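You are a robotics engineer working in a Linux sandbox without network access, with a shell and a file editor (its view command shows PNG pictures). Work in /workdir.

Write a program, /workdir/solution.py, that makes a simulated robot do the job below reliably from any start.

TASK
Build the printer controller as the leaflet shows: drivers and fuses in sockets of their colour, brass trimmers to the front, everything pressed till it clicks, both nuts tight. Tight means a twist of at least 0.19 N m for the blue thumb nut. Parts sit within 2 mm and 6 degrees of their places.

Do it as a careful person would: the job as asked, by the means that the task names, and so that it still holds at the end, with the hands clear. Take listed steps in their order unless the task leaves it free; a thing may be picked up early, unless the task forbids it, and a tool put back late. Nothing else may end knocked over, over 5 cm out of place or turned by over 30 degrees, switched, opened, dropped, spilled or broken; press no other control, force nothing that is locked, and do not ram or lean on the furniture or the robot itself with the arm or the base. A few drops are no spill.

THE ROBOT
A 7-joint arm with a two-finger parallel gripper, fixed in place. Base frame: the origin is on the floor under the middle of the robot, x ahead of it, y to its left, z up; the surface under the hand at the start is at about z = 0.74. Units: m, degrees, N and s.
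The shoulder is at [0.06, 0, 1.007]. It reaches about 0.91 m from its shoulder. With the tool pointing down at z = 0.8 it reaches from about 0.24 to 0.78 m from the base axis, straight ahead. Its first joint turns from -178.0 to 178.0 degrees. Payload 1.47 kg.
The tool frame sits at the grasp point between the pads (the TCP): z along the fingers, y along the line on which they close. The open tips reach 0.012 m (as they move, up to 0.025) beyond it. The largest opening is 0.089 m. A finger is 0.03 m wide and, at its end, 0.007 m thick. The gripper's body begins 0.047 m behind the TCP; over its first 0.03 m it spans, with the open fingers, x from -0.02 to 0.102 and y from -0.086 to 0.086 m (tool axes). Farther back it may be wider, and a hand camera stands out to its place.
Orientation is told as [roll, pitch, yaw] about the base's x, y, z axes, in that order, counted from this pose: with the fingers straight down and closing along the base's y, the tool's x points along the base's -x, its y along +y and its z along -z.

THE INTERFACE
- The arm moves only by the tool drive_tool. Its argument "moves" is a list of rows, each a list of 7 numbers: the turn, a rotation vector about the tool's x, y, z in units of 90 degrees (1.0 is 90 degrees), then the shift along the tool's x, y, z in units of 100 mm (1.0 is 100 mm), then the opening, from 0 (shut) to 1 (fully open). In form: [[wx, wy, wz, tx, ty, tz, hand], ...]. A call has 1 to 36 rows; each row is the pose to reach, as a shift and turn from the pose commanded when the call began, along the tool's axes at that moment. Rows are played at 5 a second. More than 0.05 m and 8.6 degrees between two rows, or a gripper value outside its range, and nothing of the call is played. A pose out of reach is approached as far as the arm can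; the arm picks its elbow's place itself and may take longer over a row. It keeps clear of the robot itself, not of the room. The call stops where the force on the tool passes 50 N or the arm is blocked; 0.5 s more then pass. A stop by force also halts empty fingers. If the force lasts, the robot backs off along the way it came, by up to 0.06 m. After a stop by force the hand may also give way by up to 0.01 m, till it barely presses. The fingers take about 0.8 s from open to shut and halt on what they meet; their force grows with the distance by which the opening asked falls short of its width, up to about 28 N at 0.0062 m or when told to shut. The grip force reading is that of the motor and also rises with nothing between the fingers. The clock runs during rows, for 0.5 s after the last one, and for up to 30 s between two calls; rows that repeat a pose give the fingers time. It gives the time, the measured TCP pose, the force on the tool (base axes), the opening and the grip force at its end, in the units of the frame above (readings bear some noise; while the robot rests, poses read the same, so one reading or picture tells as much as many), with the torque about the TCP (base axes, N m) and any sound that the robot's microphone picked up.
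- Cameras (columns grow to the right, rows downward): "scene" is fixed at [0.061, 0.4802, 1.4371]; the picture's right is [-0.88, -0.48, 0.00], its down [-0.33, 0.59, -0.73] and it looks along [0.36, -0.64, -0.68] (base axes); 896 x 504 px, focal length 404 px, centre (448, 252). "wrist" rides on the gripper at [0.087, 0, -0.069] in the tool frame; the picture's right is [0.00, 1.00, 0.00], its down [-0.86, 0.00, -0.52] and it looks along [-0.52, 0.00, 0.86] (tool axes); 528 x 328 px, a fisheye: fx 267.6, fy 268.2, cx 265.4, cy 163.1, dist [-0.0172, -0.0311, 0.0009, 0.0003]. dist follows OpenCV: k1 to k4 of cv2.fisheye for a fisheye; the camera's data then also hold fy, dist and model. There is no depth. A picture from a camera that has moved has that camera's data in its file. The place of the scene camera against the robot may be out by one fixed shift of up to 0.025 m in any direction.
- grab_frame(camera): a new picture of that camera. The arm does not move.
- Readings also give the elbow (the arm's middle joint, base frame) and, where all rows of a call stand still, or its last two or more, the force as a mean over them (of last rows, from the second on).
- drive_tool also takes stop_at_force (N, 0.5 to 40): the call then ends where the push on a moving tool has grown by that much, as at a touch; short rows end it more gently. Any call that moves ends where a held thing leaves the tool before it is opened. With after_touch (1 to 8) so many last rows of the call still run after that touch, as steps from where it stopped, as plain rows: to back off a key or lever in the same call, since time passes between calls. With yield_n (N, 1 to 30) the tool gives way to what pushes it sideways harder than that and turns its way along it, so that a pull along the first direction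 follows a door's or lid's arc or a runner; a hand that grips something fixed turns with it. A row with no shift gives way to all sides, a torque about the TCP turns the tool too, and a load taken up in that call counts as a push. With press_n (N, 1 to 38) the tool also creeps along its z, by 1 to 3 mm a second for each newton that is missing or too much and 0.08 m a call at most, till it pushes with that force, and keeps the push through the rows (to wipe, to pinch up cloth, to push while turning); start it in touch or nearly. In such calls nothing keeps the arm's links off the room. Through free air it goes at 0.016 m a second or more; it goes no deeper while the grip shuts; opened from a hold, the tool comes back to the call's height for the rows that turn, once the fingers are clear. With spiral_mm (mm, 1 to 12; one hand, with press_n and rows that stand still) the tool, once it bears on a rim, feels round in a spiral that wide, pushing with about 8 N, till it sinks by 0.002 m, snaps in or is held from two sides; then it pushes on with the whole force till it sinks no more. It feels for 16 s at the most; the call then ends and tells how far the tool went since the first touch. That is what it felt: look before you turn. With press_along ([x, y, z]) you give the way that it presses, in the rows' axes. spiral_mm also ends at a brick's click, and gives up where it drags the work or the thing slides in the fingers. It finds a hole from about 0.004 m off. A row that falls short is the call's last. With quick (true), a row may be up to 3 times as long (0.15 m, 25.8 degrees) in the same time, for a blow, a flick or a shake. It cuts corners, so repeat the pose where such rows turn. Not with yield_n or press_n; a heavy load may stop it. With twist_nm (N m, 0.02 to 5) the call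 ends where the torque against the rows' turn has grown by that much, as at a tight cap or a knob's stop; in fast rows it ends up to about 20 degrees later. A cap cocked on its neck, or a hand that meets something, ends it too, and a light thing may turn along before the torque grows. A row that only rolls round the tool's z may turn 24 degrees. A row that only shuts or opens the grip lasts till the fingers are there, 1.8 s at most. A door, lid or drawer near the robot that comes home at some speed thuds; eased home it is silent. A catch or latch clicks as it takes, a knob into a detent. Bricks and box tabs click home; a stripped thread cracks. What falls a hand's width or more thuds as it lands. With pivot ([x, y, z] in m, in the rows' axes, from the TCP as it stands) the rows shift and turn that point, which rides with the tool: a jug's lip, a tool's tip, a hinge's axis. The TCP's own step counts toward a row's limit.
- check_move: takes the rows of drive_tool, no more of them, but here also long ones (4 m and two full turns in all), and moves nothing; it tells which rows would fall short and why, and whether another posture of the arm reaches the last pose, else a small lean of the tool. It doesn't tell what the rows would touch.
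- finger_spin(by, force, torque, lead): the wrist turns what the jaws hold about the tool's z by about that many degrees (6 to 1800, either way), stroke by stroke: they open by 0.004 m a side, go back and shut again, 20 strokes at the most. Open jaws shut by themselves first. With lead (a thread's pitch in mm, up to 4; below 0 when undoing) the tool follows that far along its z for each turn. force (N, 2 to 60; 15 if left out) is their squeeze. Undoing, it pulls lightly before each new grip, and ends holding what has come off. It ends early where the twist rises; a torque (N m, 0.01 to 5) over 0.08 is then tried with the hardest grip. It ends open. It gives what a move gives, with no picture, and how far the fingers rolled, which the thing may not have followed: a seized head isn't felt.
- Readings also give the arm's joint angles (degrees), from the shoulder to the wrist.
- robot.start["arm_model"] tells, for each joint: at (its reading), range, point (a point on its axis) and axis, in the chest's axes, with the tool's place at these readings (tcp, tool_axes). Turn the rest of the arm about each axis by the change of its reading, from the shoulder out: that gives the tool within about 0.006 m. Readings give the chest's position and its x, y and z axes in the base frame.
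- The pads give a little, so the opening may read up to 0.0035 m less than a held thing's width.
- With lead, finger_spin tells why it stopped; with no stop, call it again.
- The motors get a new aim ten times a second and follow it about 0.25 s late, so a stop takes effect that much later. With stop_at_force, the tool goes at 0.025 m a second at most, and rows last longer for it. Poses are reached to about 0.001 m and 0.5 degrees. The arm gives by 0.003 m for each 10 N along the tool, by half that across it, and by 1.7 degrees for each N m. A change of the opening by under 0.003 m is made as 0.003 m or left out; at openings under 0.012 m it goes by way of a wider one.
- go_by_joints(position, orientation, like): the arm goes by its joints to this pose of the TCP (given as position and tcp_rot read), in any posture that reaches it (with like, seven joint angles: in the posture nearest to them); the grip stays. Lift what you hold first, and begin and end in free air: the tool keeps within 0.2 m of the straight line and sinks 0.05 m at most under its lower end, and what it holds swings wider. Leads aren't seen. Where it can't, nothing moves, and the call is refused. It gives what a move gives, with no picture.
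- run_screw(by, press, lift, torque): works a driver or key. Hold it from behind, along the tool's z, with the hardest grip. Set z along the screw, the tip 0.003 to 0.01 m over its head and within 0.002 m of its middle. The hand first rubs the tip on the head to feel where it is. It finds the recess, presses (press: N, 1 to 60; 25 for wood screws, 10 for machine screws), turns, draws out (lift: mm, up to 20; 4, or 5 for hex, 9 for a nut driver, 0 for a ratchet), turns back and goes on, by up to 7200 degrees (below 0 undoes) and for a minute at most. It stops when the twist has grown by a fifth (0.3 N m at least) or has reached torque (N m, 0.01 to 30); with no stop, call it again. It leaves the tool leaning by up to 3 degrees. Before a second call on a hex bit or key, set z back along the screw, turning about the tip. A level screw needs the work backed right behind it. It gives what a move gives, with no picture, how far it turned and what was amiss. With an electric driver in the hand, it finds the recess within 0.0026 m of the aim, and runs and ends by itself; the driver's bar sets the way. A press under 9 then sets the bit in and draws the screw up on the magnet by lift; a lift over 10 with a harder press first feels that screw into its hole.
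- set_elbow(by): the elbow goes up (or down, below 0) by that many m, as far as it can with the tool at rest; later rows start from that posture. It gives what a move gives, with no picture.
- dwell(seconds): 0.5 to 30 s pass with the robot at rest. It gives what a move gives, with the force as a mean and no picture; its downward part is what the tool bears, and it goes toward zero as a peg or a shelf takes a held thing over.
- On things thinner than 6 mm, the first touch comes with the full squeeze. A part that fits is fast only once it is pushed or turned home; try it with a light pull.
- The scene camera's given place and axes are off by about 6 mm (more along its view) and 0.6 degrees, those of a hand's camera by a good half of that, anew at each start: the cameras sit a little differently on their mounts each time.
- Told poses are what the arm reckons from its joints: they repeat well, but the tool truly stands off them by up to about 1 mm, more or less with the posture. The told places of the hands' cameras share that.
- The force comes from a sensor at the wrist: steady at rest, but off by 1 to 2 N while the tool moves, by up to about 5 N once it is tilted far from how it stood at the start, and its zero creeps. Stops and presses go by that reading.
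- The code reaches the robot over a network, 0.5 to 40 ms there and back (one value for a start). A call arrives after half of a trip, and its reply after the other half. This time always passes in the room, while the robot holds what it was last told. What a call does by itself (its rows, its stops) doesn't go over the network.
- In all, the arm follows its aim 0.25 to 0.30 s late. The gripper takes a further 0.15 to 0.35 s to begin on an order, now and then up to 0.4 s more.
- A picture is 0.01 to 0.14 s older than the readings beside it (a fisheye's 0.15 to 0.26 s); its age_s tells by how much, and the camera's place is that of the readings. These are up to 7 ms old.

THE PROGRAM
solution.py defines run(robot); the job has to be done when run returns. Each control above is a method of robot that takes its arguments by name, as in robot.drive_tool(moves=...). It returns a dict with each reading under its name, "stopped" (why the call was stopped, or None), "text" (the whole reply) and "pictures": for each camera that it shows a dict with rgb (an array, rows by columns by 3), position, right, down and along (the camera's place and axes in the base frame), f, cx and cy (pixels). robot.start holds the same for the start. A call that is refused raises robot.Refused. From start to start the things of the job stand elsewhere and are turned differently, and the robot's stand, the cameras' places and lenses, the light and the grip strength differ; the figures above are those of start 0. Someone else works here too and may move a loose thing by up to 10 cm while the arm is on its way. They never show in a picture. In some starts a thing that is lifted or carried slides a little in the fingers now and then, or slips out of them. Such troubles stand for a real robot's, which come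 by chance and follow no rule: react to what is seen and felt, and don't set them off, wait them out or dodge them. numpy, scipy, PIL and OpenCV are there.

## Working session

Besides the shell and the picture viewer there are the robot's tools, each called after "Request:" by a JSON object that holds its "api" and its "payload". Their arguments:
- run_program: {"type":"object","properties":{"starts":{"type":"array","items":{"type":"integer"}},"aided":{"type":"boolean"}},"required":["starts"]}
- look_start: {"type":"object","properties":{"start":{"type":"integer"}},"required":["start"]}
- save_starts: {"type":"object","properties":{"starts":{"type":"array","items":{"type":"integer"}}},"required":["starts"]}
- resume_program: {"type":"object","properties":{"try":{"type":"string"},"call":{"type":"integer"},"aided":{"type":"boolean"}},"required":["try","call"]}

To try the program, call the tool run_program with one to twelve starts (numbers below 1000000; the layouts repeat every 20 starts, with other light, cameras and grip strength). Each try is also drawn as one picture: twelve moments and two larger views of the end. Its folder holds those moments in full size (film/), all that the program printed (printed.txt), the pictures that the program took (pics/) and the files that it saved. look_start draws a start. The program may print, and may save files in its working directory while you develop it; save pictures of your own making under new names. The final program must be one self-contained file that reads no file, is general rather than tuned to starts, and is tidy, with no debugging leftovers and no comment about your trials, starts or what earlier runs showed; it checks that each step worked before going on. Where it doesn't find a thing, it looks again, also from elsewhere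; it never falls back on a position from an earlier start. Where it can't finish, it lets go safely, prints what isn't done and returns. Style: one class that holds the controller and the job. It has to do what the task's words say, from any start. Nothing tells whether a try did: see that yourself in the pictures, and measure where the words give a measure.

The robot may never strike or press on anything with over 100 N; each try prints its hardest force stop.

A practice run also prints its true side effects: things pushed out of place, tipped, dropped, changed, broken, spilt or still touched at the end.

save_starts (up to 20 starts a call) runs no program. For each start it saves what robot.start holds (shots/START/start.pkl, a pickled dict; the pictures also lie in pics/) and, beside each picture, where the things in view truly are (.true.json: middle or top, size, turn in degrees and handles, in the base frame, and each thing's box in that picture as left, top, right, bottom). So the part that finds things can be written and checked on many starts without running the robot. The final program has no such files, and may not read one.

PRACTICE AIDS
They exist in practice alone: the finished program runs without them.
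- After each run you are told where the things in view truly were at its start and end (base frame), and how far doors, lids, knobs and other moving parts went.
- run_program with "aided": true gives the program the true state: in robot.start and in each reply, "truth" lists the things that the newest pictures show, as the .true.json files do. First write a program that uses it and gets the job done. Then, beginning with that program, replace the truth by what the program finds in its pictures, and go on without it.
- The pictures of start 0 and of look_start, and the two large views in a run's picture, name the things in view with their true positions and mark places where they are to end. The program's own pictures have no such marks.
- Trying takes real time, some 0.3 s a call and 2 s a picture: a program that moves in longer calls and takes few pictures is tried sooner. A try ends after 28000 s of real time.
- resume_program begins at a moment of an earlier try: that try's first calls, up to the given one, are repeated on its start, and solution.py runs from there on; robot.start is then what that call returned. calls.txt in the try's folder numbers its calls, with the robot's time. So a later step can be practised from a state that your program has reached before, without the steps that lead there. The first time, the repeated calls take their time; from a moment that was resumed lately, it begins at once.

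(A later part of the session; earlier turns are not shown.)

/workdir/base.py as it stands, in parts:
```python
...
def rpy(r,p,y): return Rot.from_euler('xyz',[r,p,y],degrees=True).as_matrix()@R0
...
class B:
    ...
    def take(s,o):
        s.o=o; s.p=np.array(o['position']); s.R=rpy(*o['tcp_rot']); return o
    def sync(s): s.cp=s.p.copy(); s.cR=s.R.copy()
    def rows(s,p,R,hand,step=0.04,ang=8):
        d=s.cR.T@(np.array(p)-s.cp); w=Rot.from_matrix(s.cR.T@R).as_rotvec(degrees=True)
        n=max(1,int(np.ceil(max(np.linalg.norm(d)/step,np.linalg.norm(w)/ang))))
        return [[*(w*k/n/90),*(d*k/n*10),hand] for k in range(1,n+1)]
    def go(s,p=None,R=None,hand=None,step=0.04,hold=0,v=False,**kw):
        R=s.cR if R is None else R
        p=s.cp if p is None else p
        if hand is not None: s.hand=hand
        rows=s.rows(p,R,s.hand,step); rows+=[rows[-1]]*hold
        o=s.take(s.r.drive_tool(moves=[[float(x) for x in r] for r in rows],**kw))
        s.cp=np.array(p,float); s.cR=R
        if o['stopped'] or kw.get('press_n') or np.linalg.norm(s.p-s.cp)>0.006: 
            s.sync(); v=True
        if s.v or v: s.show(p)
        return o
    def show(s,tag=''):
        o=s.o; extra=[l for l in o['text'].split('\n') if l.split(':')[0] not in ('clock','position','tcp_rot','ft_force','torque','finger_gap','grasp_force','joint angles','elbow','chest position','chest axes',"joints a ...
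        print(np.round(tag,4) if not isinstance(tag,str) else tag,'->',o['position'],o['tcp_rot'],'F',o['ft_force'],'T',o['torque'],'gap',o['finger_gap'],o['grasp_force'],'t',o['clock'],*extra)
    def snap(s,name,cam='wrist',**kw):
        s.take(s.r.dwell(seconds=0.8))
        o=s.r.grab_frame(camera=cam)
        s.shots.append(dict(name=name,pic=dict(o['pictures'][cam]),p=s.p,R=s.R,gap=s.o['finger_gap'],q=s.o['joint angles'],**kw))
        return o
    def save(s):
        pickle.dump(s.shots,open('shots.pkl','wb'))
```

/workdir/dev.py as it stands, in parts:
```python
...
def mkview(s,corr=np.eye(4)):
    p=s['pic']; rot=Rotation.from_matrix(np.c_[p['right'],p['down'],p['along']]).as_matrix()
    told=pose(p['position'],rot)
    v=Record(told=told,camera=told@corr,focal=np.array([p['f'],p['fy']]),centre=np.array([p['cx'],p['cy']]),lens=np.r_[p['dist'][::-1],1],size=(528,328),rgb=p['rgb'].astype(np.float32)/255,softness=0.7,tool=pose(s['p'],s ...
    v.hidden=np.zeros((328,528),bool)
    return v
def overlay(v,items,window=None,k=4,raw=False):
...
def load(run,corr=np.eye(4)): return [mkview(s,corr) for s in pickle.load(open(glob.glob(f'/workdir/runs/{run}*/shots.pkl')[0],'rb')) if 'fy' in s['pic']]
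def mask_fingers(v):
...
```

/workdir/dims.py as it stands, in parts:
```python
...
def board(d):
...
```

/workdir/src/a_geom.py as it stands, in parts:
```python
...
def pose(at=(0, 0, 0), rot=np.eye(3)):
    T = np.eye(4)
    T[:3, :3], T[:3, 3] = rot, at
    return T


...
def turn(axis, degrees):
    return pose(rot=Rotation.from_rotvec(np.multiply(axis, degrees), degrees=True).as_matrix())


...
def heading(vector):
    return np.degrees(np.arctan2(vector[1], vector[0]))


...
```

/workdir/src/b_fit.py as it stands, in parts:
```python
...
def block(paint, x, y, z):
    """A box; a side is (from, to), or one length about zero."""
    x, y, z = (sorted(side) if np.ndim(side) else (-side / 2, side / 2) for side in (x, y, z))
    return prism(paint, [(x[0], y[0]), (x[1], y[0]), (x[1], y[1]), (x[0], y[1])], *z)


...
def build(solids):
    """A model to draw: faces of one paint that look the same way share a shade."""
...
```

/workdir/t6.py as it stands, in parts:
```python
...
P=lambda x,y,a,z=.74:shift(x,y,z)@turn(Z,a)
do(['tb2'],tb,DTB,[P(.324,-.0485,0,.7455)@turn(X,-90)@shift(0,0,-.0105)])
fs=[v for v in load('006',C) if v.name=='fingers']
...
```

Request:
{"api": "run_program", "payload": {"starts": [0], "aided": true}}

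```text
start 0: the program ran to its end; ended at 87 s after 63 calls; force stops 0; side effects: none; picture: runs/007_start0/film.png
truly, at the start (base frame, m): controller cover middle [0.545, 0.011, 0.756], turned -92.0 degrees; controller board middle [0.279, 0.102, 0.757], turned -88.0 degrees; red stepper driver middle [0.311, -0.287, 0.746], turned -70.0 degrees; green stepper driver middle [0.274, -0.049, 0.746], turned -100.0 degrees; purple stepper driver middle [0.239, -0.215, 0.746], turned 168.0 degrees; white stepper driver middle [0.336, -0.143, 0.746], turned -100.0 degrees; blue stepper driver middle [0.279, -0.13, 0.746], turned -49.0 degrees; small heat sink middle [0.49, -0.131, 0.746], turned 117.0 degrees; small heat sink middle [0.574, -0.206, 0.746], turned 21.0 degrees; small heat sink middle [0.484, 0.078, 0.746], turned -46.0 degrees; small heat sink middle [0.279, -0.083, 0.746], turned 38.0 degrees; small heat sink middle [0.365, 0.045, 0.746], turned -71.0 degrees; radio module middle [0.221, -0.07, 0.747], turned -20.0 degrees; red fuse middle [0.425, 0.18, 0.755], turned -90.0 degrees; yellow fuse middle [0.381, 0.18, 0.755], turned -90.0 degrees; green terminal block middle [0.444, 0.108, 0.747], turned 69.0 degrees
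truly, at the end (base frame, m): controller cover middle [0.545, 0.011, 0.756], turned -92.0 degrees; controller board middle [0.423, -0.025, 0.756], turned -90.0 degrees; red stepper driver middle [0.311, -0.287, 0.746], turned -70.0 degrees; green stepper driver middle [0.274, -0.049, 0.746], turned -100.0 degrees; purple stepper driver middle [0.239, -0.215, 0.746], turned 168.0 degrees; white stepper driver middle [0.336, -0.143, 0.746], turned -100.0 degrees; blue stepper driver middle [0.279, -0.13, 0.746], turned -49.0 degrees; small heat sink middle [0.49, -0.131, 0.746], turned 117.0 degrees; small heat sink middle [0.484, 0.078, 0.746], turned -46.0 degrees; small heat sink middle [0.279, -0.083, 0.746], turned 38.0 degrees; small heat sink middle [0.365, 0.045, 0.746], turned -71.0 degrees; radio module middle [0.221, -0.07, 0.747], turned -20.0 degrees; red fuse middle [0.425, 0.18, 0.755], turned -90.0 degrees; yellow fuse middle [0.381, 0.18, 0.755], turned -90.0 degrees; green terminal block middle [0.444, 0.108, 0.747], turned 69.0 degrees; green terminal block middle [0.311, -0.101, 0.745], turned -176.0 degrees
se now lies on the row's line, as far along as the tool got
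rest -> [0.3649, -0.075, 0.7617] [0.0, -0.1, -179.8] F [0.4, 0.0, -0.1] T [-0.01, 0.06, 0.02] gap 0.0581 0.1 t 37.6 mean force: [0.41, -0.05, 0.02]
[ 0.365  -0.075   0.7566] -> [0.3652, -0.0749, 0.7594] [0.0, 0.0, -179.8] F [0.2, -0.5, 0.6] T [0.06, 0.02, 0.02] gap 0.0667 0.0 t 43.7 stopped in row 13: the force on the tool changed by as much as was asked; the commanded pose now lies on the row's line, as far along as the tool got
rest -> [0.3652, -0.0749, 0.7595] [0.0, 0.0, -179.8] F [0.1, -0.4, 0.3] T [0.03, 0.02, 0.01] gap 0.0667 0.0 t 44.7 mean force: [0.19, -0.45, 0.33]
[ 0.365 -0.075  0.748] -> [0.3655, -0.0748, 0.7526] [0.1, 0.2, 179.7] F [0.4, -0.3, 0.3] T [0.04, 0.03, -0.01] gap 0.0888 0.1 t 50.1 stopped in row 10: the force on the tool changed by as much as was asked; the commanded pose now lies on the row's line, as far along as the tool got
rest -> [0.3654, -0.0748, 0.7526] [0.1, 0.2, 179.7] F [0.5, -0.3, 0.3] T [0.05, 0.03, -0.01] gap 0.0888 0.1 t 51.1 mean force: [0.5, -0.28, 0.28]
[0.2793 0.102  0.7698] -> [0.2785, 0.1017, 0.7702] [0.0, 0.2, -88.1] F [0.4, -0.1, 0.3] T [0.0, 0.04, 0.01] gap 0.0581 22.5 t 60.0 mean force: [0.35, -0.14, 0.22]
[0.2793 0.102  0.85  ] -> [0.2777, 0.1018, 0.8502] [0.1, 0.2, -88.1] F [0.5, -0.1, -0.7] T [0.01, 0.05, 0.01] gap 0.0581 22.9 t 62.5
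[ 0.4237 -0.0246  0.7818] -> [0.4235, -0.0249, 0.7814] [0.0, 0.0, -90.0] F [0.5, -0.2, -0.7] T [0.02, 0.08, 0.02] gap 0.0581 22.5 t 68.2 mean force: [0.77, -0.13, -1.23]
[ 0.4237 -0.0246  0.7638] -> [0.4233, -0.0247, 0.7707] [0.0, 0.1, -89.9] F [-0.6, -0.4, 0.5] T [0.06, 0.0, 0.06] gap 0.0581 23.1 t 72.9 stopped in row 14: the force on the tool changed by as much as was asked; the commanded pose now lies on the row's line, as far along as the tool got
rest -> [0.4233, -0.0247, 0.7707] [0.0, 0.1, -89.9] F [-0.4, -0.5, 0.6] T [0.09, 0.02, 0.04] gap 0.0581 23.2 t 73.9 mean force: [-0.48, -0.44, 0.56]
[ 0.4233 -0.0247  0.7707] -> [0.4234, -0.0247, 0.7705] [0.0, 0.1, -89.9] F [-5.1, -0.6, 11.4] T [0.09, 0.06, 0.07] gap 0.0581 22.7 t 77.5 mean force: [-4.85, -0.66, 11.14]
[ 0.4234 -0.0247  0.7705] -> [0.4232, -0.0246, 0.7655] [-0.3, -0.1, -90.0] F [-8.3, -0.5, 21.7] T [-0.06, 0.32, 0.02] gap 0.0581 22.6 t 81.2 mean force: [-8.36, -0.77, 21.62] heard: snap
[ 0.4232 -0.0246  0.7655] -> [0.4231, -0.0246, 0.7653] [-0.4, -0.1, -90.0] F [0.6, 0.1, -0.2] T [-0.02, 0.08, 0.01] gap 0.0709 0.1 t 84.9 mean force: [0.28, 0.07, -0.09]
```

```bash
cd /workdir; grep ^rest runs/007_start0/printed.txt | cut -c1-130; sed -i 's/P(.324,-.0485,0,.7455)/P(.324,-.0365,0,.7455)/' t6.py; python3 t6.py; cat > t7.py <<'E'
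from dims import *
Ds,C,Ts=pickle.load(open('cal3.pkl','rb'))
vs=[mask_fingers(v) for v in load('007',C)]
m=build(board(Record(**Ds[0])))
for v in vs:
    v.softness=.85
    z={'grip':.752,'board':.7496}.get(v.name,v.tool[2,3]-.018)
    T=pose([v.tool[0,3],v.tool[1,3],z])@turn(Z,heading(-v.tool[:3,0]))
    r=fit(v,m,T,np.array([.003,.003,.003,2,2,2]),(3,2,1,1))
    H=inv(v.tool)@r.pose
    print(v.name,r.pose[:3,3]*1000,Rotation.from_matrix(r.pose[:3,:3]).as_euler('xyz',degrees=True),'in tool',H[:3,3]*1000,round(r.score,2))
cv2.imwrite('v/a.png',np.hstack([overlay(vs[i],[],window=(0,0,528,328),k=2,raw=True) for i in (2,6)])[:,150:-150])
E
python3 t7.py
```

```text
rest -> [0.3651, -0.0753, 0.7643] [0.1, -0.2, -179.8] F [0.1, -0.1, 0.4] T [0.01, 0.02, 0.01] gap 0.0 23.0 t 11.3 mean force: [0.1
rest -> [0.3656, -0.0748, 0.7653] [-0.1, 0.3, 179.7] F [0.8, 0.1, 1.0] T [-0.02, 0.02, 0.02] gap 0.0129 0.0 t 17.8 mean force: [0.
rest -> [0.3639, -0.0753, 0.7654] [0.0, -0.1, -179.8] F [0.1, 0.2, 0.1] T [0.01, 0.03, 0.01] gap 0.0221 0.2 t 24.3 mean force: [0.
rest -> [0.3655, -0.0753, 0.7642] [0.0, -0.1, 179.8] F [0.3, 0.0, 0.1] T [-0.02, 0.02, 0.01] gap 0.0399 0.1 t 30.8 mean force: [0.
rest -> [0.3649, -0.075, 0.7617] [0.0, -0.1, -179.8] F [0.4, 0.0, -0.1] T [-0.01, 0.06, 0.02] gap 0.0581 0.1 t 37.6 mean force: [0
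rest -> [0.3652, -0.0749, 0.7595] [0.0, 0.0, -179.8] F [0.1, -0.4, 0.3] T [0.03, 0.02, 0.01] gap 0.0667 0.0 t 44.7 mean force: [0.
rest -> [0.3654, -0.0748, 0.7526] [0.1, 0.2, 179.7] F [0.5, -0.3, 0.3] T [0.05, 0.03, -0.01] gap 0.0888 0.1 t 51.1 mean force: [0.
rest -> [0.4233, -0.0247, 0.7707] [0.0, 0.1, -89.9] F [-0.4, -0.5, 0.6] T [0.09, 0.02, 0.04] gap 0.0581 23.2 t 73.9 mean force: [-
w=20.82(0.11) t=11.04(0.17) ph=7.87(0.08) h=20.89(0.10) pw=17.93(0.15) pt=6.5(0.19) sz=14.92(0.09) sp=5.05(0.04) sd=3.13(0.06) mw=3.08(0.35) mt=3.84(0.46) score [0.73 0.85 0.76]
   [([324.4, -47.2, 743.9], np.float64(0.8)), ([324.0, -46.8, 744.6], np.float64(0.7)), ([323.8, -47.6, 744.8], np.float64(0.9))]
grip [279.17 101.8  751.78] [  0.14   0.   -88.22] in tool [ 0.01  0.67 18.42] 0.54
held [278.51 101.84 831.9 ] [  0.33  -0.05 -88.22] in tool [-0.24  0.51 18.5 ] 0.54
over [424.05 -24.81 762.62] [  0.17  -0.27 -90.12] in tool [-0.08  0.65 18.69] 0.54
touch [423.93 -24.82 752.01] [  0.16  -0.14 -90.06] in tool [-0.15  0.63 18.69] 0.53
pressed [424.07 -24.8  751.82] [  0.2   -0.12 -90.  ] in tool [-0.14  0.67 18.68] 0.53
pressed [423.63 -24.91 750.79] [  0.36  -0.07 -89.99] in tool [-0.28  0.51 14.51] 0.51
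board [423.32 -24.94 750.85] [ -0.41   0.23 -90.04] in tool [ 0.4  -0.44 93.35] 0.7
```

View /workdir/v/a.png

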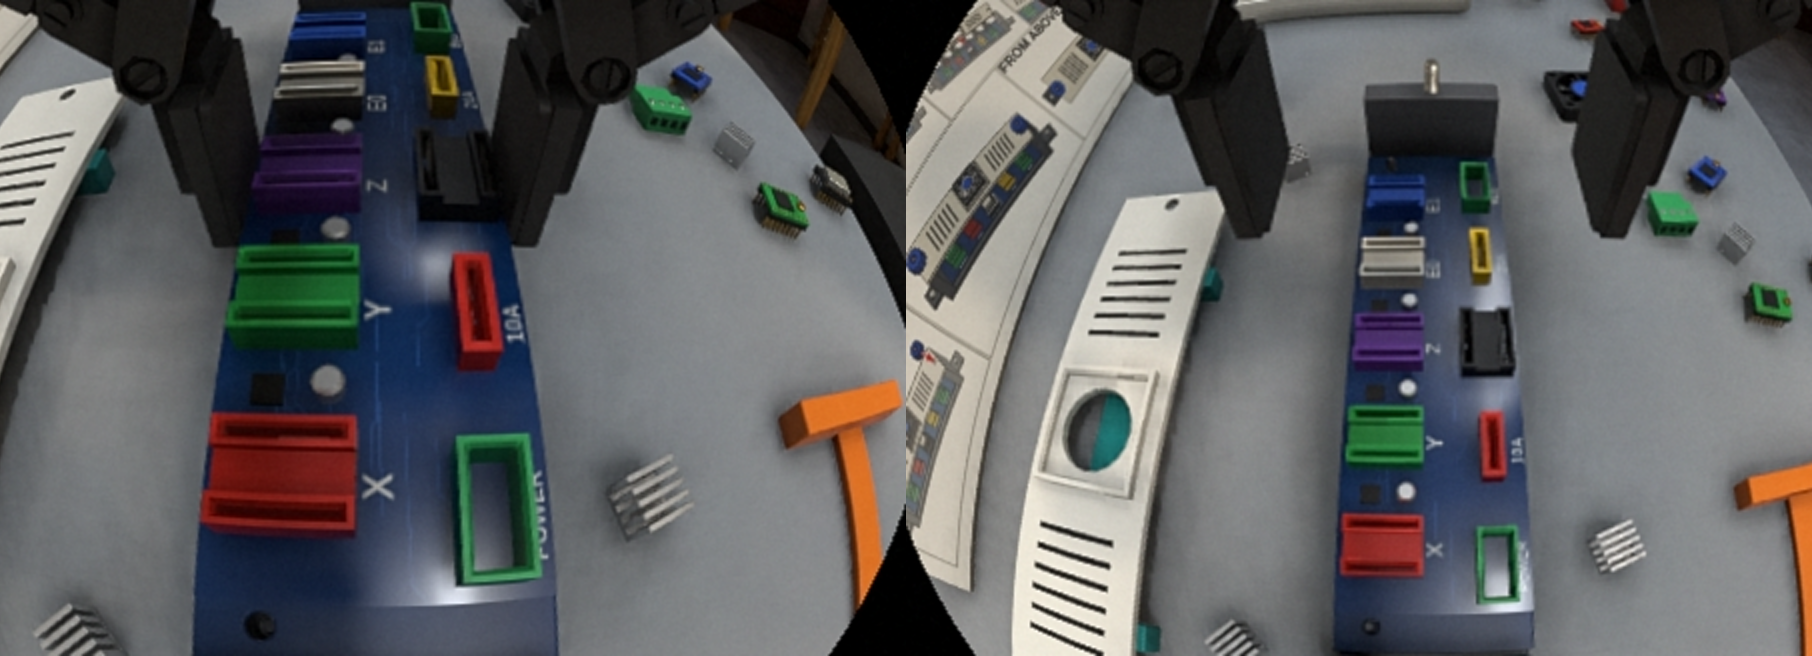

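```bash
cd /workdir
cat >> t7.py <<'E'
for v in vs[::3]: print(np.round(inv(v.tool)@v.told,4)[:3].ravel()*1000)
v=vs[1]; T=pose([v.tool[0,3],v.tool[1,3],v.tool[2,3]-.018])@turn(Z,heading(-v.tool[:3,0]))
r=fit(v,m,T,np.array([.003,.003,.003,2,2,2]),(3,2,1,1)); g=29
f=build([block('p',30,(k*g,k*(g+7)),(-10,21.7)) for k in (-1,1)])
v.rgb=v.rgb**0.7
cv2.imwrite('v/a.png',overlay(v,[(m,r.pose),(f,v.tool)],window=(150,90,380,260),k=6))
E
python3 t7.py | tail -3
```

```text
[  -1.4 -856.6 -516.    87.  1000.    -1.6   -0.     0.7   -0.8 -516.   856.6  -70. ]
[  -2.1 -855.9 -517.1   86.9 1000.    -1.9   -1.     0.8   -0.1 -517.1  855.9  -69.7]
[  -1.7 -856.4 -516.4   86.9 1000.    -1.1   -1.3    0.4    0.5 -516.4  856.4  -69.9]
```

View /workdir/v/a.png

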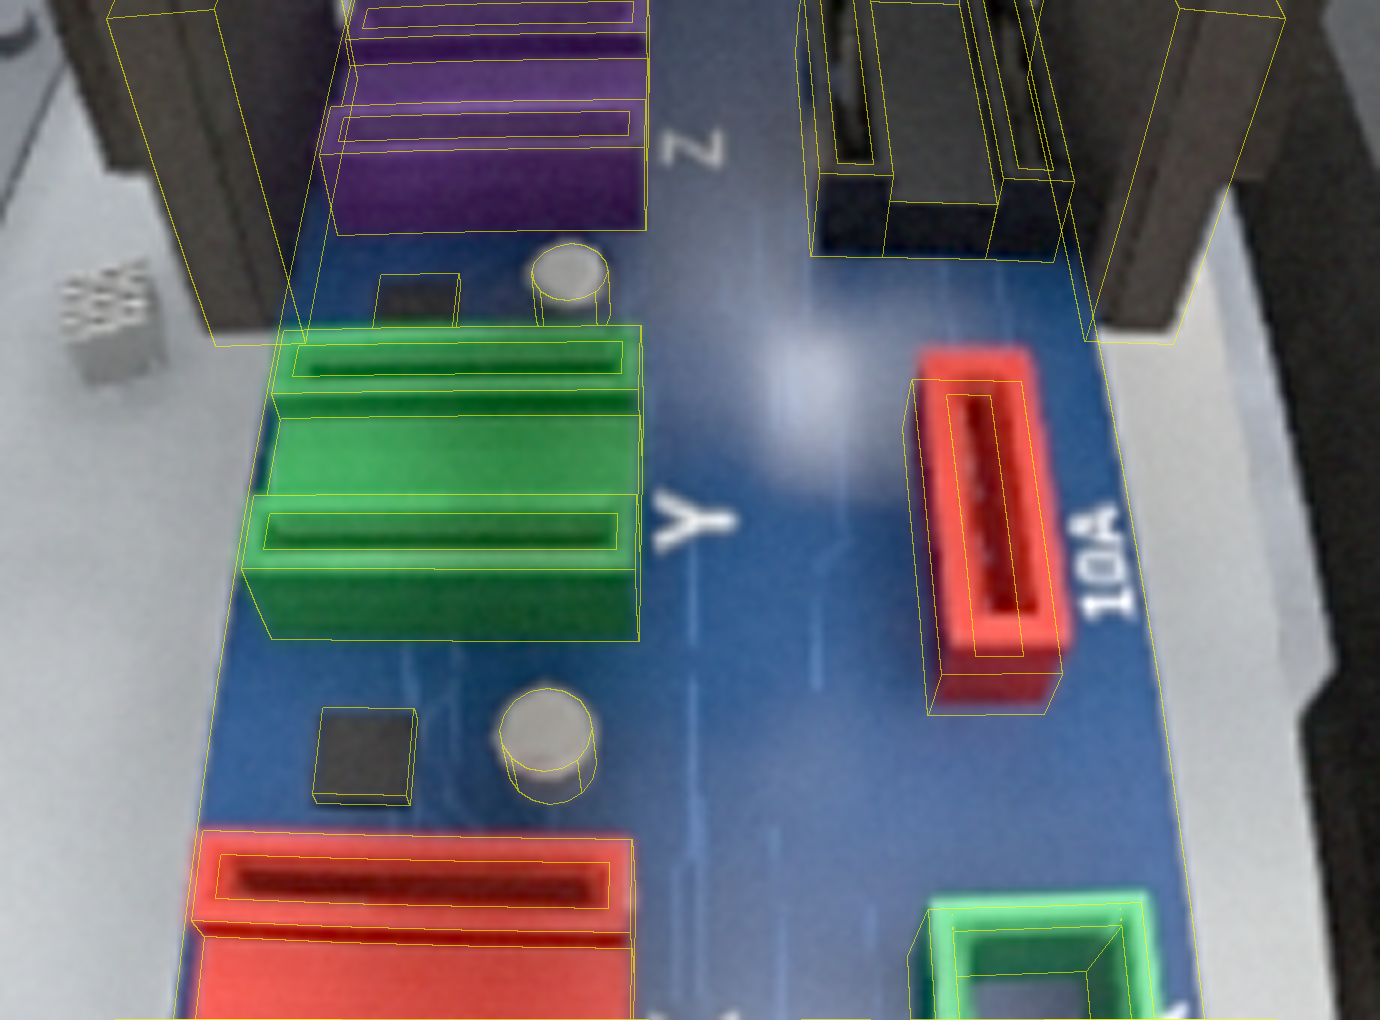

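```bash
cd /workdir; cat > t8.py <<'E'
from dims import *
for r,n in (('005',8),('006',16),('007',2)):
    for v in load(r)[:n]:
        A=inv(v.tool)@v.told
        print(r,v.tool[:3,3],round(heading(-v.tool[:3,0])),A[:3,3]*1000,Rotation.from_matrix(A[:3,:3]).as_euler('xyz',degrees=True))
for s in range(0,20,2):
    st=pickle.load(open(f'shots/{s}/start.pkl','rb'))
    R=Rotation.from_euler('xyz',st['tcp_rot'],degrees=True).as_matrix()@np.diag([-1,1,-1.])
    v=mkview(dict(pic=st['pictures']['wrist'],p=st['position'],R=R,gap=0,name=''))
    A=inv(v.tool)@v.told; print(s,v.tool[:3,3],A[:3,3]*1000,Rotation.from_matrix(A[:3,:3]).as_euler('xyz',degrees=True))
E
python3 t8.py
```

```text
005 [0.31 0.1  0.84] 0 [ 85.9   0.4 -70.1] [-31.15   0.02  90.03]
005 [0.3  0.08 0.84] -45 [ 86.41   0.57 -69.7 ] [-31.16   0.07  90.01]
005 [0.28 0.07 0.83] -90 [ 86.58   0.79 -69.75] [-31.12  -0.04  90.03]
005 [0.26 0.08 0.84] -135 [ 87.45   0.19 -69.45] [-31.14   0.03  90.03]
005 [0.25 0.1  0.83] 180 [ 87.36  -0.12 -69.81] [-31.09  -0.05  90.11]
005 [0.26 0.12 0.83] 135 [ 87.07  -0.5  -69.95] [-31.12  -0.08  90.05]
005 [0.28 0.13 0.83] 90 [ 86.5   -0.66 -69.8 ] [-31.18  -0.04  90.11]
005 [0.28 0.14 0.84] 90 [ 86.61  -0.49 -69.92] [-31.18   0.04  90.13]
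006 [0.42 0.03 0.84] -90 [ 86.76   0.75 -69.7 ] [-31.12  -0.02  90.05]
006 [0.38 0.07 0.84] -180 [ 87.57  -0.27 -69.74] [-31.15  -0.04  90.05]
006 [0.42 0.11 0.84] 100 [ 86.87  -0.9  -69.85] [-31.17   0.02  90.09]
006 [0.42 0.01 0.85] 100 [ 86.56  -0.73 -69.75] [-31.17  -0.07  90.09]
006 [ 0.39 -0.03  0.85] -180 [ 87.22   0.23 -69.55] [-31.12  -0.04  90.1 ]
006 [ 0.42 -0.07  0.84] -90 [ 86.94   0.53 -70.  ] [-31.15  -0.    90.06]
006 [ 0.42 -0.17  0.84] -90 [ 87.02   0.78 -69.75] [-31.13   0.05  90.09]
006 [ 0.39 -0.13  0.85] 180 [ 87.    -0.28 -70.  ] [-31.08  -0.03  90.11]
006 [ 0.42 -0.09  0.85] 100 [ 86.36  -0.55 -69.5 ] [-31.16  -0.01  90.13]
006 [ 0.54 -0.03  0.84] 100 [ 86.49  -0.72 -70.1 ] [-31.14   0.01  90.12]
006 [ 0.52 -0.06  0.84] -180 [ 87.25  -0.3  -69.9 ] [-31.16  -0.02  90.11]
006 [ 0.55 -0.09  0.85] -90 [ 86.88   0.6  -69.85] [-31.12  -0.03  90.07]
006 [0.55 0.05 0.84] -90 [ 86.9    0.75 -69.5 ] [-31.17  -0.02  90.12]
006 [0.52 0.08 0.85] -180 [ 87.42  -0.07 -69.75] [-31.15  -0.03  90.12]
006 [0.54 0.11 0.85] 100 [ 86.46  -0.49 -69.45] [-31.21  -0.05  90.12]
006 [ 0.47 -0.35  0.83] 180 [ 87.34  -0.33 -69.8 ] [-31.18   0.02  90.04]
007 [0.28 0.1  0.77] -88 [ 86.97   0.68 -70.  ] [-31.06   0.05  90.08]
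007 [0.28 0.1  0.85] -88 [ 86.78   0.47 -70.  ] [-31.09   0.05  90.08]
0 [0.39 0.03 1.11] [ 85.7   0.2 -69.7] [-31.15   0.01  90.05]
2 [0.33 0.16 1.08] [ 87.1  -0.5 -69.5] [-31.2    0.01  89.95]
4 [0.11 0.42 1.03] [ 86.6  -0.4 -69.7] [-31.14   0.05  90.05]
6 [0.11 0.47 1.1 ] [ 86.8  -1.  -69.8] [-31.26   0.04  90.01]
8 [0.18 0.39 1.1 ] [ 86.6   -0.55 -69.5 ] [-31.3   -0.07  90.04]
10 [-0.03  0.44  1.09] [ 86.22   0.3  -69.45] [-31.06  -0.07  90.07]
12 [0.38 0.1  1.08] [ 87.     0.32 -69.8 ] [-31.09   0.01  90.11]
14 [0.38 0.12 1.03] [ 86.08   0.12 -69.75] [-31.05  -0.09  89.92]
16 [0.51 0.06 1.  ] [ 87.4   0.1 -69.6] [-31.15  -0.1   90.01]
18 [ 0.39 -0.35  1.07] [ 86.4   -0.35 -69.5 ] [-31.05  -0.01  90.04]
```

```bash
cd /workdir
python3 - <<'E'
s=open('base.py').read()
s=s.replace("    def show(s","""    def fine(s,p,R=None,n=4,tol=0.00015,v=False):
        R=s.cR if R is None else R; s.go(p,R,hold=2); log=[]
        for i in range(n):
            e=np.array(p)-s.p; log.append(np.round(e*1000,1).tolist())
            if np.abs(e).max()<tol: break
            s.go(s.cp+e,R@s.R.T@s.cR,hold=2)
        if v: print('fine',log,np.round((np.array(p)-s.p)*1000,1))
    def show(s""")
s=s.replace("def show(s,tag=''):\n        o=s.o; extra=[l for l in o['text'].split('\\n') if l.split(':')[0] not in (","def show(s,tag=''):\n        o=s.o; extra=[l[:90] if not l.startswith('stopped in') else 'STOP' for l in o['text'].split('\\n') if l.split(':')[0] not in ('mean force',")
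s=s.replace("print(np.round(tag,4) if not isinstance(tag,str) else tag,'->',o['position'],o['tcp_rot'],'F',o['ft_force'],'T',o['torque'],'gap',o['finger_gap'],o['grasp_force'],'t',o['clock'],*extra)","print(tag if isinstance(tag,str) else '',np.round(s.p*1000,1).tolist(),o['tcp_rot'],'F',o['ft_force'],'gap',o['finger_gap'],o['grasp_force'],*extra)")
s=s.replace("s.sync(); v=True","s.sync(); v=v or (bool(o['stopped']) and 'stop_at_force' not in kw) or (not o['stopped'] and not kw.get('press_n'))")
s+='''
def tip(g): return np.interp(g,[0,.013,.022,.04,.058,.067,.0888],[.025,.0253,.0253,.0242,.0217,.0195,.0126])
'''
open('base.py','w').write(s)
E
cat base.py > solution.py; cat >> solution.py <<'E'
def run(robot):
    b=B(robot)
    R=rpy(0,0,-100.3); P=np.array([0.3366,-0.1432,0])
    b.go(P+[0,0,0.83],R,0.32); z=0.74+0.0067+tip(0.02)
    b.fine(P+[0,0,z],v=True); b.go(hand=0.1,hold=5); b.show('grip'); b.snap('grip')
    b.go(P+[0,0,0.83]); R=rpy(0,0,-90)
    S=np.array([0.4227+0.0146,-0.025-0.0341,0]); b.go(S+[0,0,0.83],R)
    zt=0.751+0.0099+0.0067+tip(0.02); print('rim z',zt*1000,'seat',zt*1000-6)
    b.fine(S+[0,0,zt+0.008],v=True); b.snap('over')
    for dx,dy in ((0,0),(0,1),(0,1.6),(0,-1),(0,-1.6),(1,0),(1.8,0),(-1,0),(-1.8,0),(0,0)):
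        b.fine(S+[dx/1000,dy/1000,zt+0.002],R,v=dx==0)
        b.go(b.cp-[0,0,0.009],step=0.001,stop_at_force=3); b.show(f'touch {dx} {dy}')
        b.go(hold=8,press_n=5); b.show('   5N')
        b.go(b.cp+[0,0,0.008])
    b.fine(S+[0,0,zt+0.002],R); b.go(b.cp-[0,0,0.009],step=0.001,stop_at_force=3)
    for f in (8,12,16,20,25):
        o=b.go(hold=6,press_n=f); b.show(f'{f}N')
        if 'heard' in o['text']: break
    b.take(robot.dwell(seconds=0.5)); b.show('after'); b.snap('pressed')
    b.go(hand=0.29,hold=3); b.go(b.cp+[0,0,0.03]); b.snap('driver'); b.go(S+[0,0,0.83])
    R=rpy(0,0,-71.2); P=np.array([0.3647,0.0454,0])
    b.go(P+[0,0,0.83],R,0.25); z=0.74+0.003+tip(0.013)
    b.fine(P+[0,0,z]); b.go(hand=0.0,hold=5); b.show('grip'); b.snap('grip')
    b.go(P+[0,0,0.83]); R=rpy(0,0,-90); S=S+[0.002,0,0]; b.go(S+[0,0,0.83],R)
    zt=0.751+0.0099+0.0051+0.003+tip(0.013); print('seat',zt*1000)
    b.fine(S+[0,0,zt+0.005]); b.snap('over'); b.go(b.cp-[0,0,0.009],step=0.001,stop_at_force=2); b.show('touch')
    for f in (4,8,12,16,20,25):
        o=b.go(hold=6,press_n=f); b.show(f'{f}N')
        if 'heard' in o['text']: break
    b.go(hand=0.25,hold=3); b.go(b.cp+[0,0,0.03]); b.snap('sink'); b.go([0.4,0,0.87],rpy(0,0,-60))
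    for x in (0.39,0.405,0.45):
      for y in (0.0125,-0.0625):
        for t in (20,27,35):
            p=np.array([x,y,0.765]); R=rpy(0,-t,0); p=p-R@[0.013,0,0.025]*np.array([1,1,1])*1.0+R@[0.026,0,0]
            print(x,y,t,robot.check_move(moves=b.rows(p,R,0.2))['text'][:150])
    b.save()
E
```

```text
(no output)
```

Request:
{"api": "resume_program", "payload": {"try": "007_start0", "call": 63}}

```text
start 0: the program ran to its end; ended at 268 s after 159 calls; force stops 0; side effects: none; picture: runs/008_start0/film.png
truly, at the start (base frame, m): controller cover middle [0.545, 0.011, 0.756], turned -92.0 degrees; controller board middle [0.279, 0.102, 0.757], turned -88.0 degrees; red stepper driver middle [0.311, -0.287, 0.746], turned -70.0 degrees; green stepper driver middle [0.274, -0.049, 0.746], turned -100.0 degrees; purple stepper driver middle [0.239, -0.215, 0.746], turned 168.0 degrees; white stepper driver middle [0.336, -0.143, 0.746], turned -100.0 degrees; blue stepper driver middle [0.279, -0.13, 0.746], turned -49.0 degrees; small heat sink middle [0.49, -0.131, 0.746], turned 117.0 degrees; small heat sink middle [0.574, -0.206, 0.746], turned 21.0 degrees; small heat sink middle [0.484, 0.078, 0.746], turned -46.0 degrees; small heat sink middle [0.279, -0.083, 0.746], turned 38.0 degrees; small heat sink middle [0.365, 0.045, 0.746], turned -71.0 degrees; radio module middle [0.221, -0.07, 0.747], turned -20.0 degrees; red fuse middle [0.425, 0.18, 0.755], turned -90.0 degrees; yellow fuse middle [0.381, 0.18, 0.755], turned -90.0 degrees; green terminal block middle [0.444, 0.108, 0.747], turned 69.0 degrees
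truly, at the end (base frame, m): controller cover middle [0.545, 0.011, 0.756], turned -92.0 degrees; controller board middle [0.423, -0.025, 0.756], turned -90.0 degrees; red stepper driver middle [0.311, -0.287, 0.746], turned -70.0 degrees; green stepper driver middle [0.274, -0.049, 0.746], turned -100.0 degrees; purple stepper driver middle [0.239, -0.215, 0.746], turned 168.0 degrees; white stepper driver middle [0.438, -0.059, 0.761], turned -90.0 degrees; blue stepper driver middle [0.279, -0.13, 0.746], turned -49.0 degrees; small heat sink middle [0.49, -0.131, 0.746], turned 117.0 degrees; small heat sink middle [0.484, 0.078, 0.746], turned -46.0 degrees; small heat sink middle [0.279, -0.083, 0.746], turned 38.0 degrees; small heat sink middle [0.44, -0.059, 0.773], turned -90.0 degrees; radio module middle [0.221, -0.07, 0.747], turned -20.0 degrees; red fuse middle [0.425, 0.18, 0.755], turned -90.0 degrees; yellow fuse middle [0.381, 0.18, 0.755], turned -90.0 degrees; green terminal block middle [0.444, 0.108, 0.747], turned 69.0 degrees; green terminal block middle [0.311, -0.101, 0.745], turned -176.0 degrees
205 27.7 STOP
   5N [438.0, -58.6, 788.8] [-0.1, -0.1, -90.0] F [-1.5, -0.1, 3.7] gap 0.0205 28.2
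touch 1.8 0 [438.4, -59.1, 792.8] [0.0, -0.1, -90.0] F [0.3, 0.0, -0.3] gap 0.0205 28.5 STOP
   5N [438.1, -59.0, 788.9] [-0.2, 0.0, -89.9] F [-2.9, 1.6, 4.1] gap 0.0205 28.5
touch -1 0 [437.0, -59.0, 791.4] [0.0, -0.2, -90.0] F [1.1, 0.0, -0.3] gap 0.0205 27.8 STOP
   5N [437.1, -58.9, 788.8] [0.1, -0.1, -89.9] F [1.0, 1.3, 5.6] gap 0.0205 27.6
touch -1.8 0 [435.8, -59.4, 793.7] [0.0, -0.1, -89.9] F [0.4, -0.1, -0.2] gap 0.0205 27.9 STOP
   5N [437.1, -59.2, 791.0] [0.4, -0.1, -90.0] F [4.7, 1.3, 1.6] gap 0.0205 28.5
fine [[1.2, 0.7, 1.3], [0.0, -0.4, 0.4], [-0.1, -0.3, 0.3], [0.8, 0.3, -0.5]] [-0.2 -0.4  0.4]
touch 0 0 [437.9, -59.1, 788.8] [0.0, 0.1, -90.0] F [0.4, -0.1, 0.2] gap 0.0205 28.0 STOP
   5N [437.9, -58.9, 788.7] [0.1, -0.4, -90.0] F [-0.8, -0.1, 3.6] gap 0.0205 28.1
8N [438.0, -59.1, 788.7] [-0.3, 0.0, -90.0] F [-3.2, -0.3, 9.4] gap 0.0205 27.9
12N [437.9, -59.1, 788.7] [-0.2, 0.1, -89.9] F [-2.8, 0.6, 12.1] gap 0.0205 27.8
16N [438.0, -59.2, 788.5] [-0.2, 0.0, -89.9] F [-4.3, 0.4, 15.4] gap 0.0205 27.8
20N [437.5, -59.0, 787.6] [-0.2, 0.0, -89.8] F [-6.8, 0.6, 19.9] gap 0.0205 28.3 heard: snap
after [437.5, -59.0, 787.6] [-0.2, 0.0, -89.8] F [-6.8, 0.4, 19.8] gap 0.0205 28.0
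 [436.6, -58.9, 811.3] [0.2, 0.1, -90.3] F [0.2, -0.1, -0.8] gap 0.0257 0.0
grip [364.5, 45.7, 767.8] [0.1, 0.0, -71.3] F [0.4, -0.4, -0.3] gap 0.0132 28.2
seat 794.3
touch [439.5, -59.4, 795.6] [-0.2, -0.1, -89.9] F [0.5, -0.3, 0.0] gap 0.0132 27.8 STOP
4N [439.6, -59.1, 795.5] [-0.2, -0.1, -89.9] F [-0.5, -0.2, 2.9] gap 0.0132 28.4
8N [440.4, -59.1, 795.5] [-0.2, -0.1, -89.8] F [-2.0, 0.8, 8.5] gap 0.0132 27.5
12N [439.9, -58.7, 794.2] [-0.4, -0.2, -89.8] F [-5.1, -0.3, 13.0] gap 0.0132 27.5 heard: snap
0.39 0.0125 20 every row is in reach
0.39 0.0125 27 every row is in reach
0.39 0.0125 35 every row is in reach
0.39 -0.0625 20 every row is in reach
0.39 -0.0625 27 every row is in reach
0.39 -0.0625 35 every row is in reach
0.405 0.0125 20 every row is in reach
0.405 0.0125 27 every row is in reach
0.405 0.0125 35 every row is in reach
0.405 -0.0625 20 every row is in reach
0.405 -0.0625 27 every row is in reach
0.405 -0.0625 35 every row is in reach
0.45 0.0125 20 every row is in reach
0.45 0.0125 27 every row is in reach
0.45 0.0125 35 every row is in reach
0.45 -0.0625 20 every row is in reach
0.45 -0.0625 27 every row is in reach
0.45 -0.0625 35 every row is in reach
```

```bash
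cd /workdir && ls
```

```text
base.py
cal0.pkl
cal1.pkl
cal2.pkl
cal3.pkl
cal5.pkl
dev.py
dims.py
pics
runs
shots
solution.py
src
start0
t1.py
t2.py
t3.py
t4.py
t5.py
t6.py
t7.py
t8.py
v
vw.py
```

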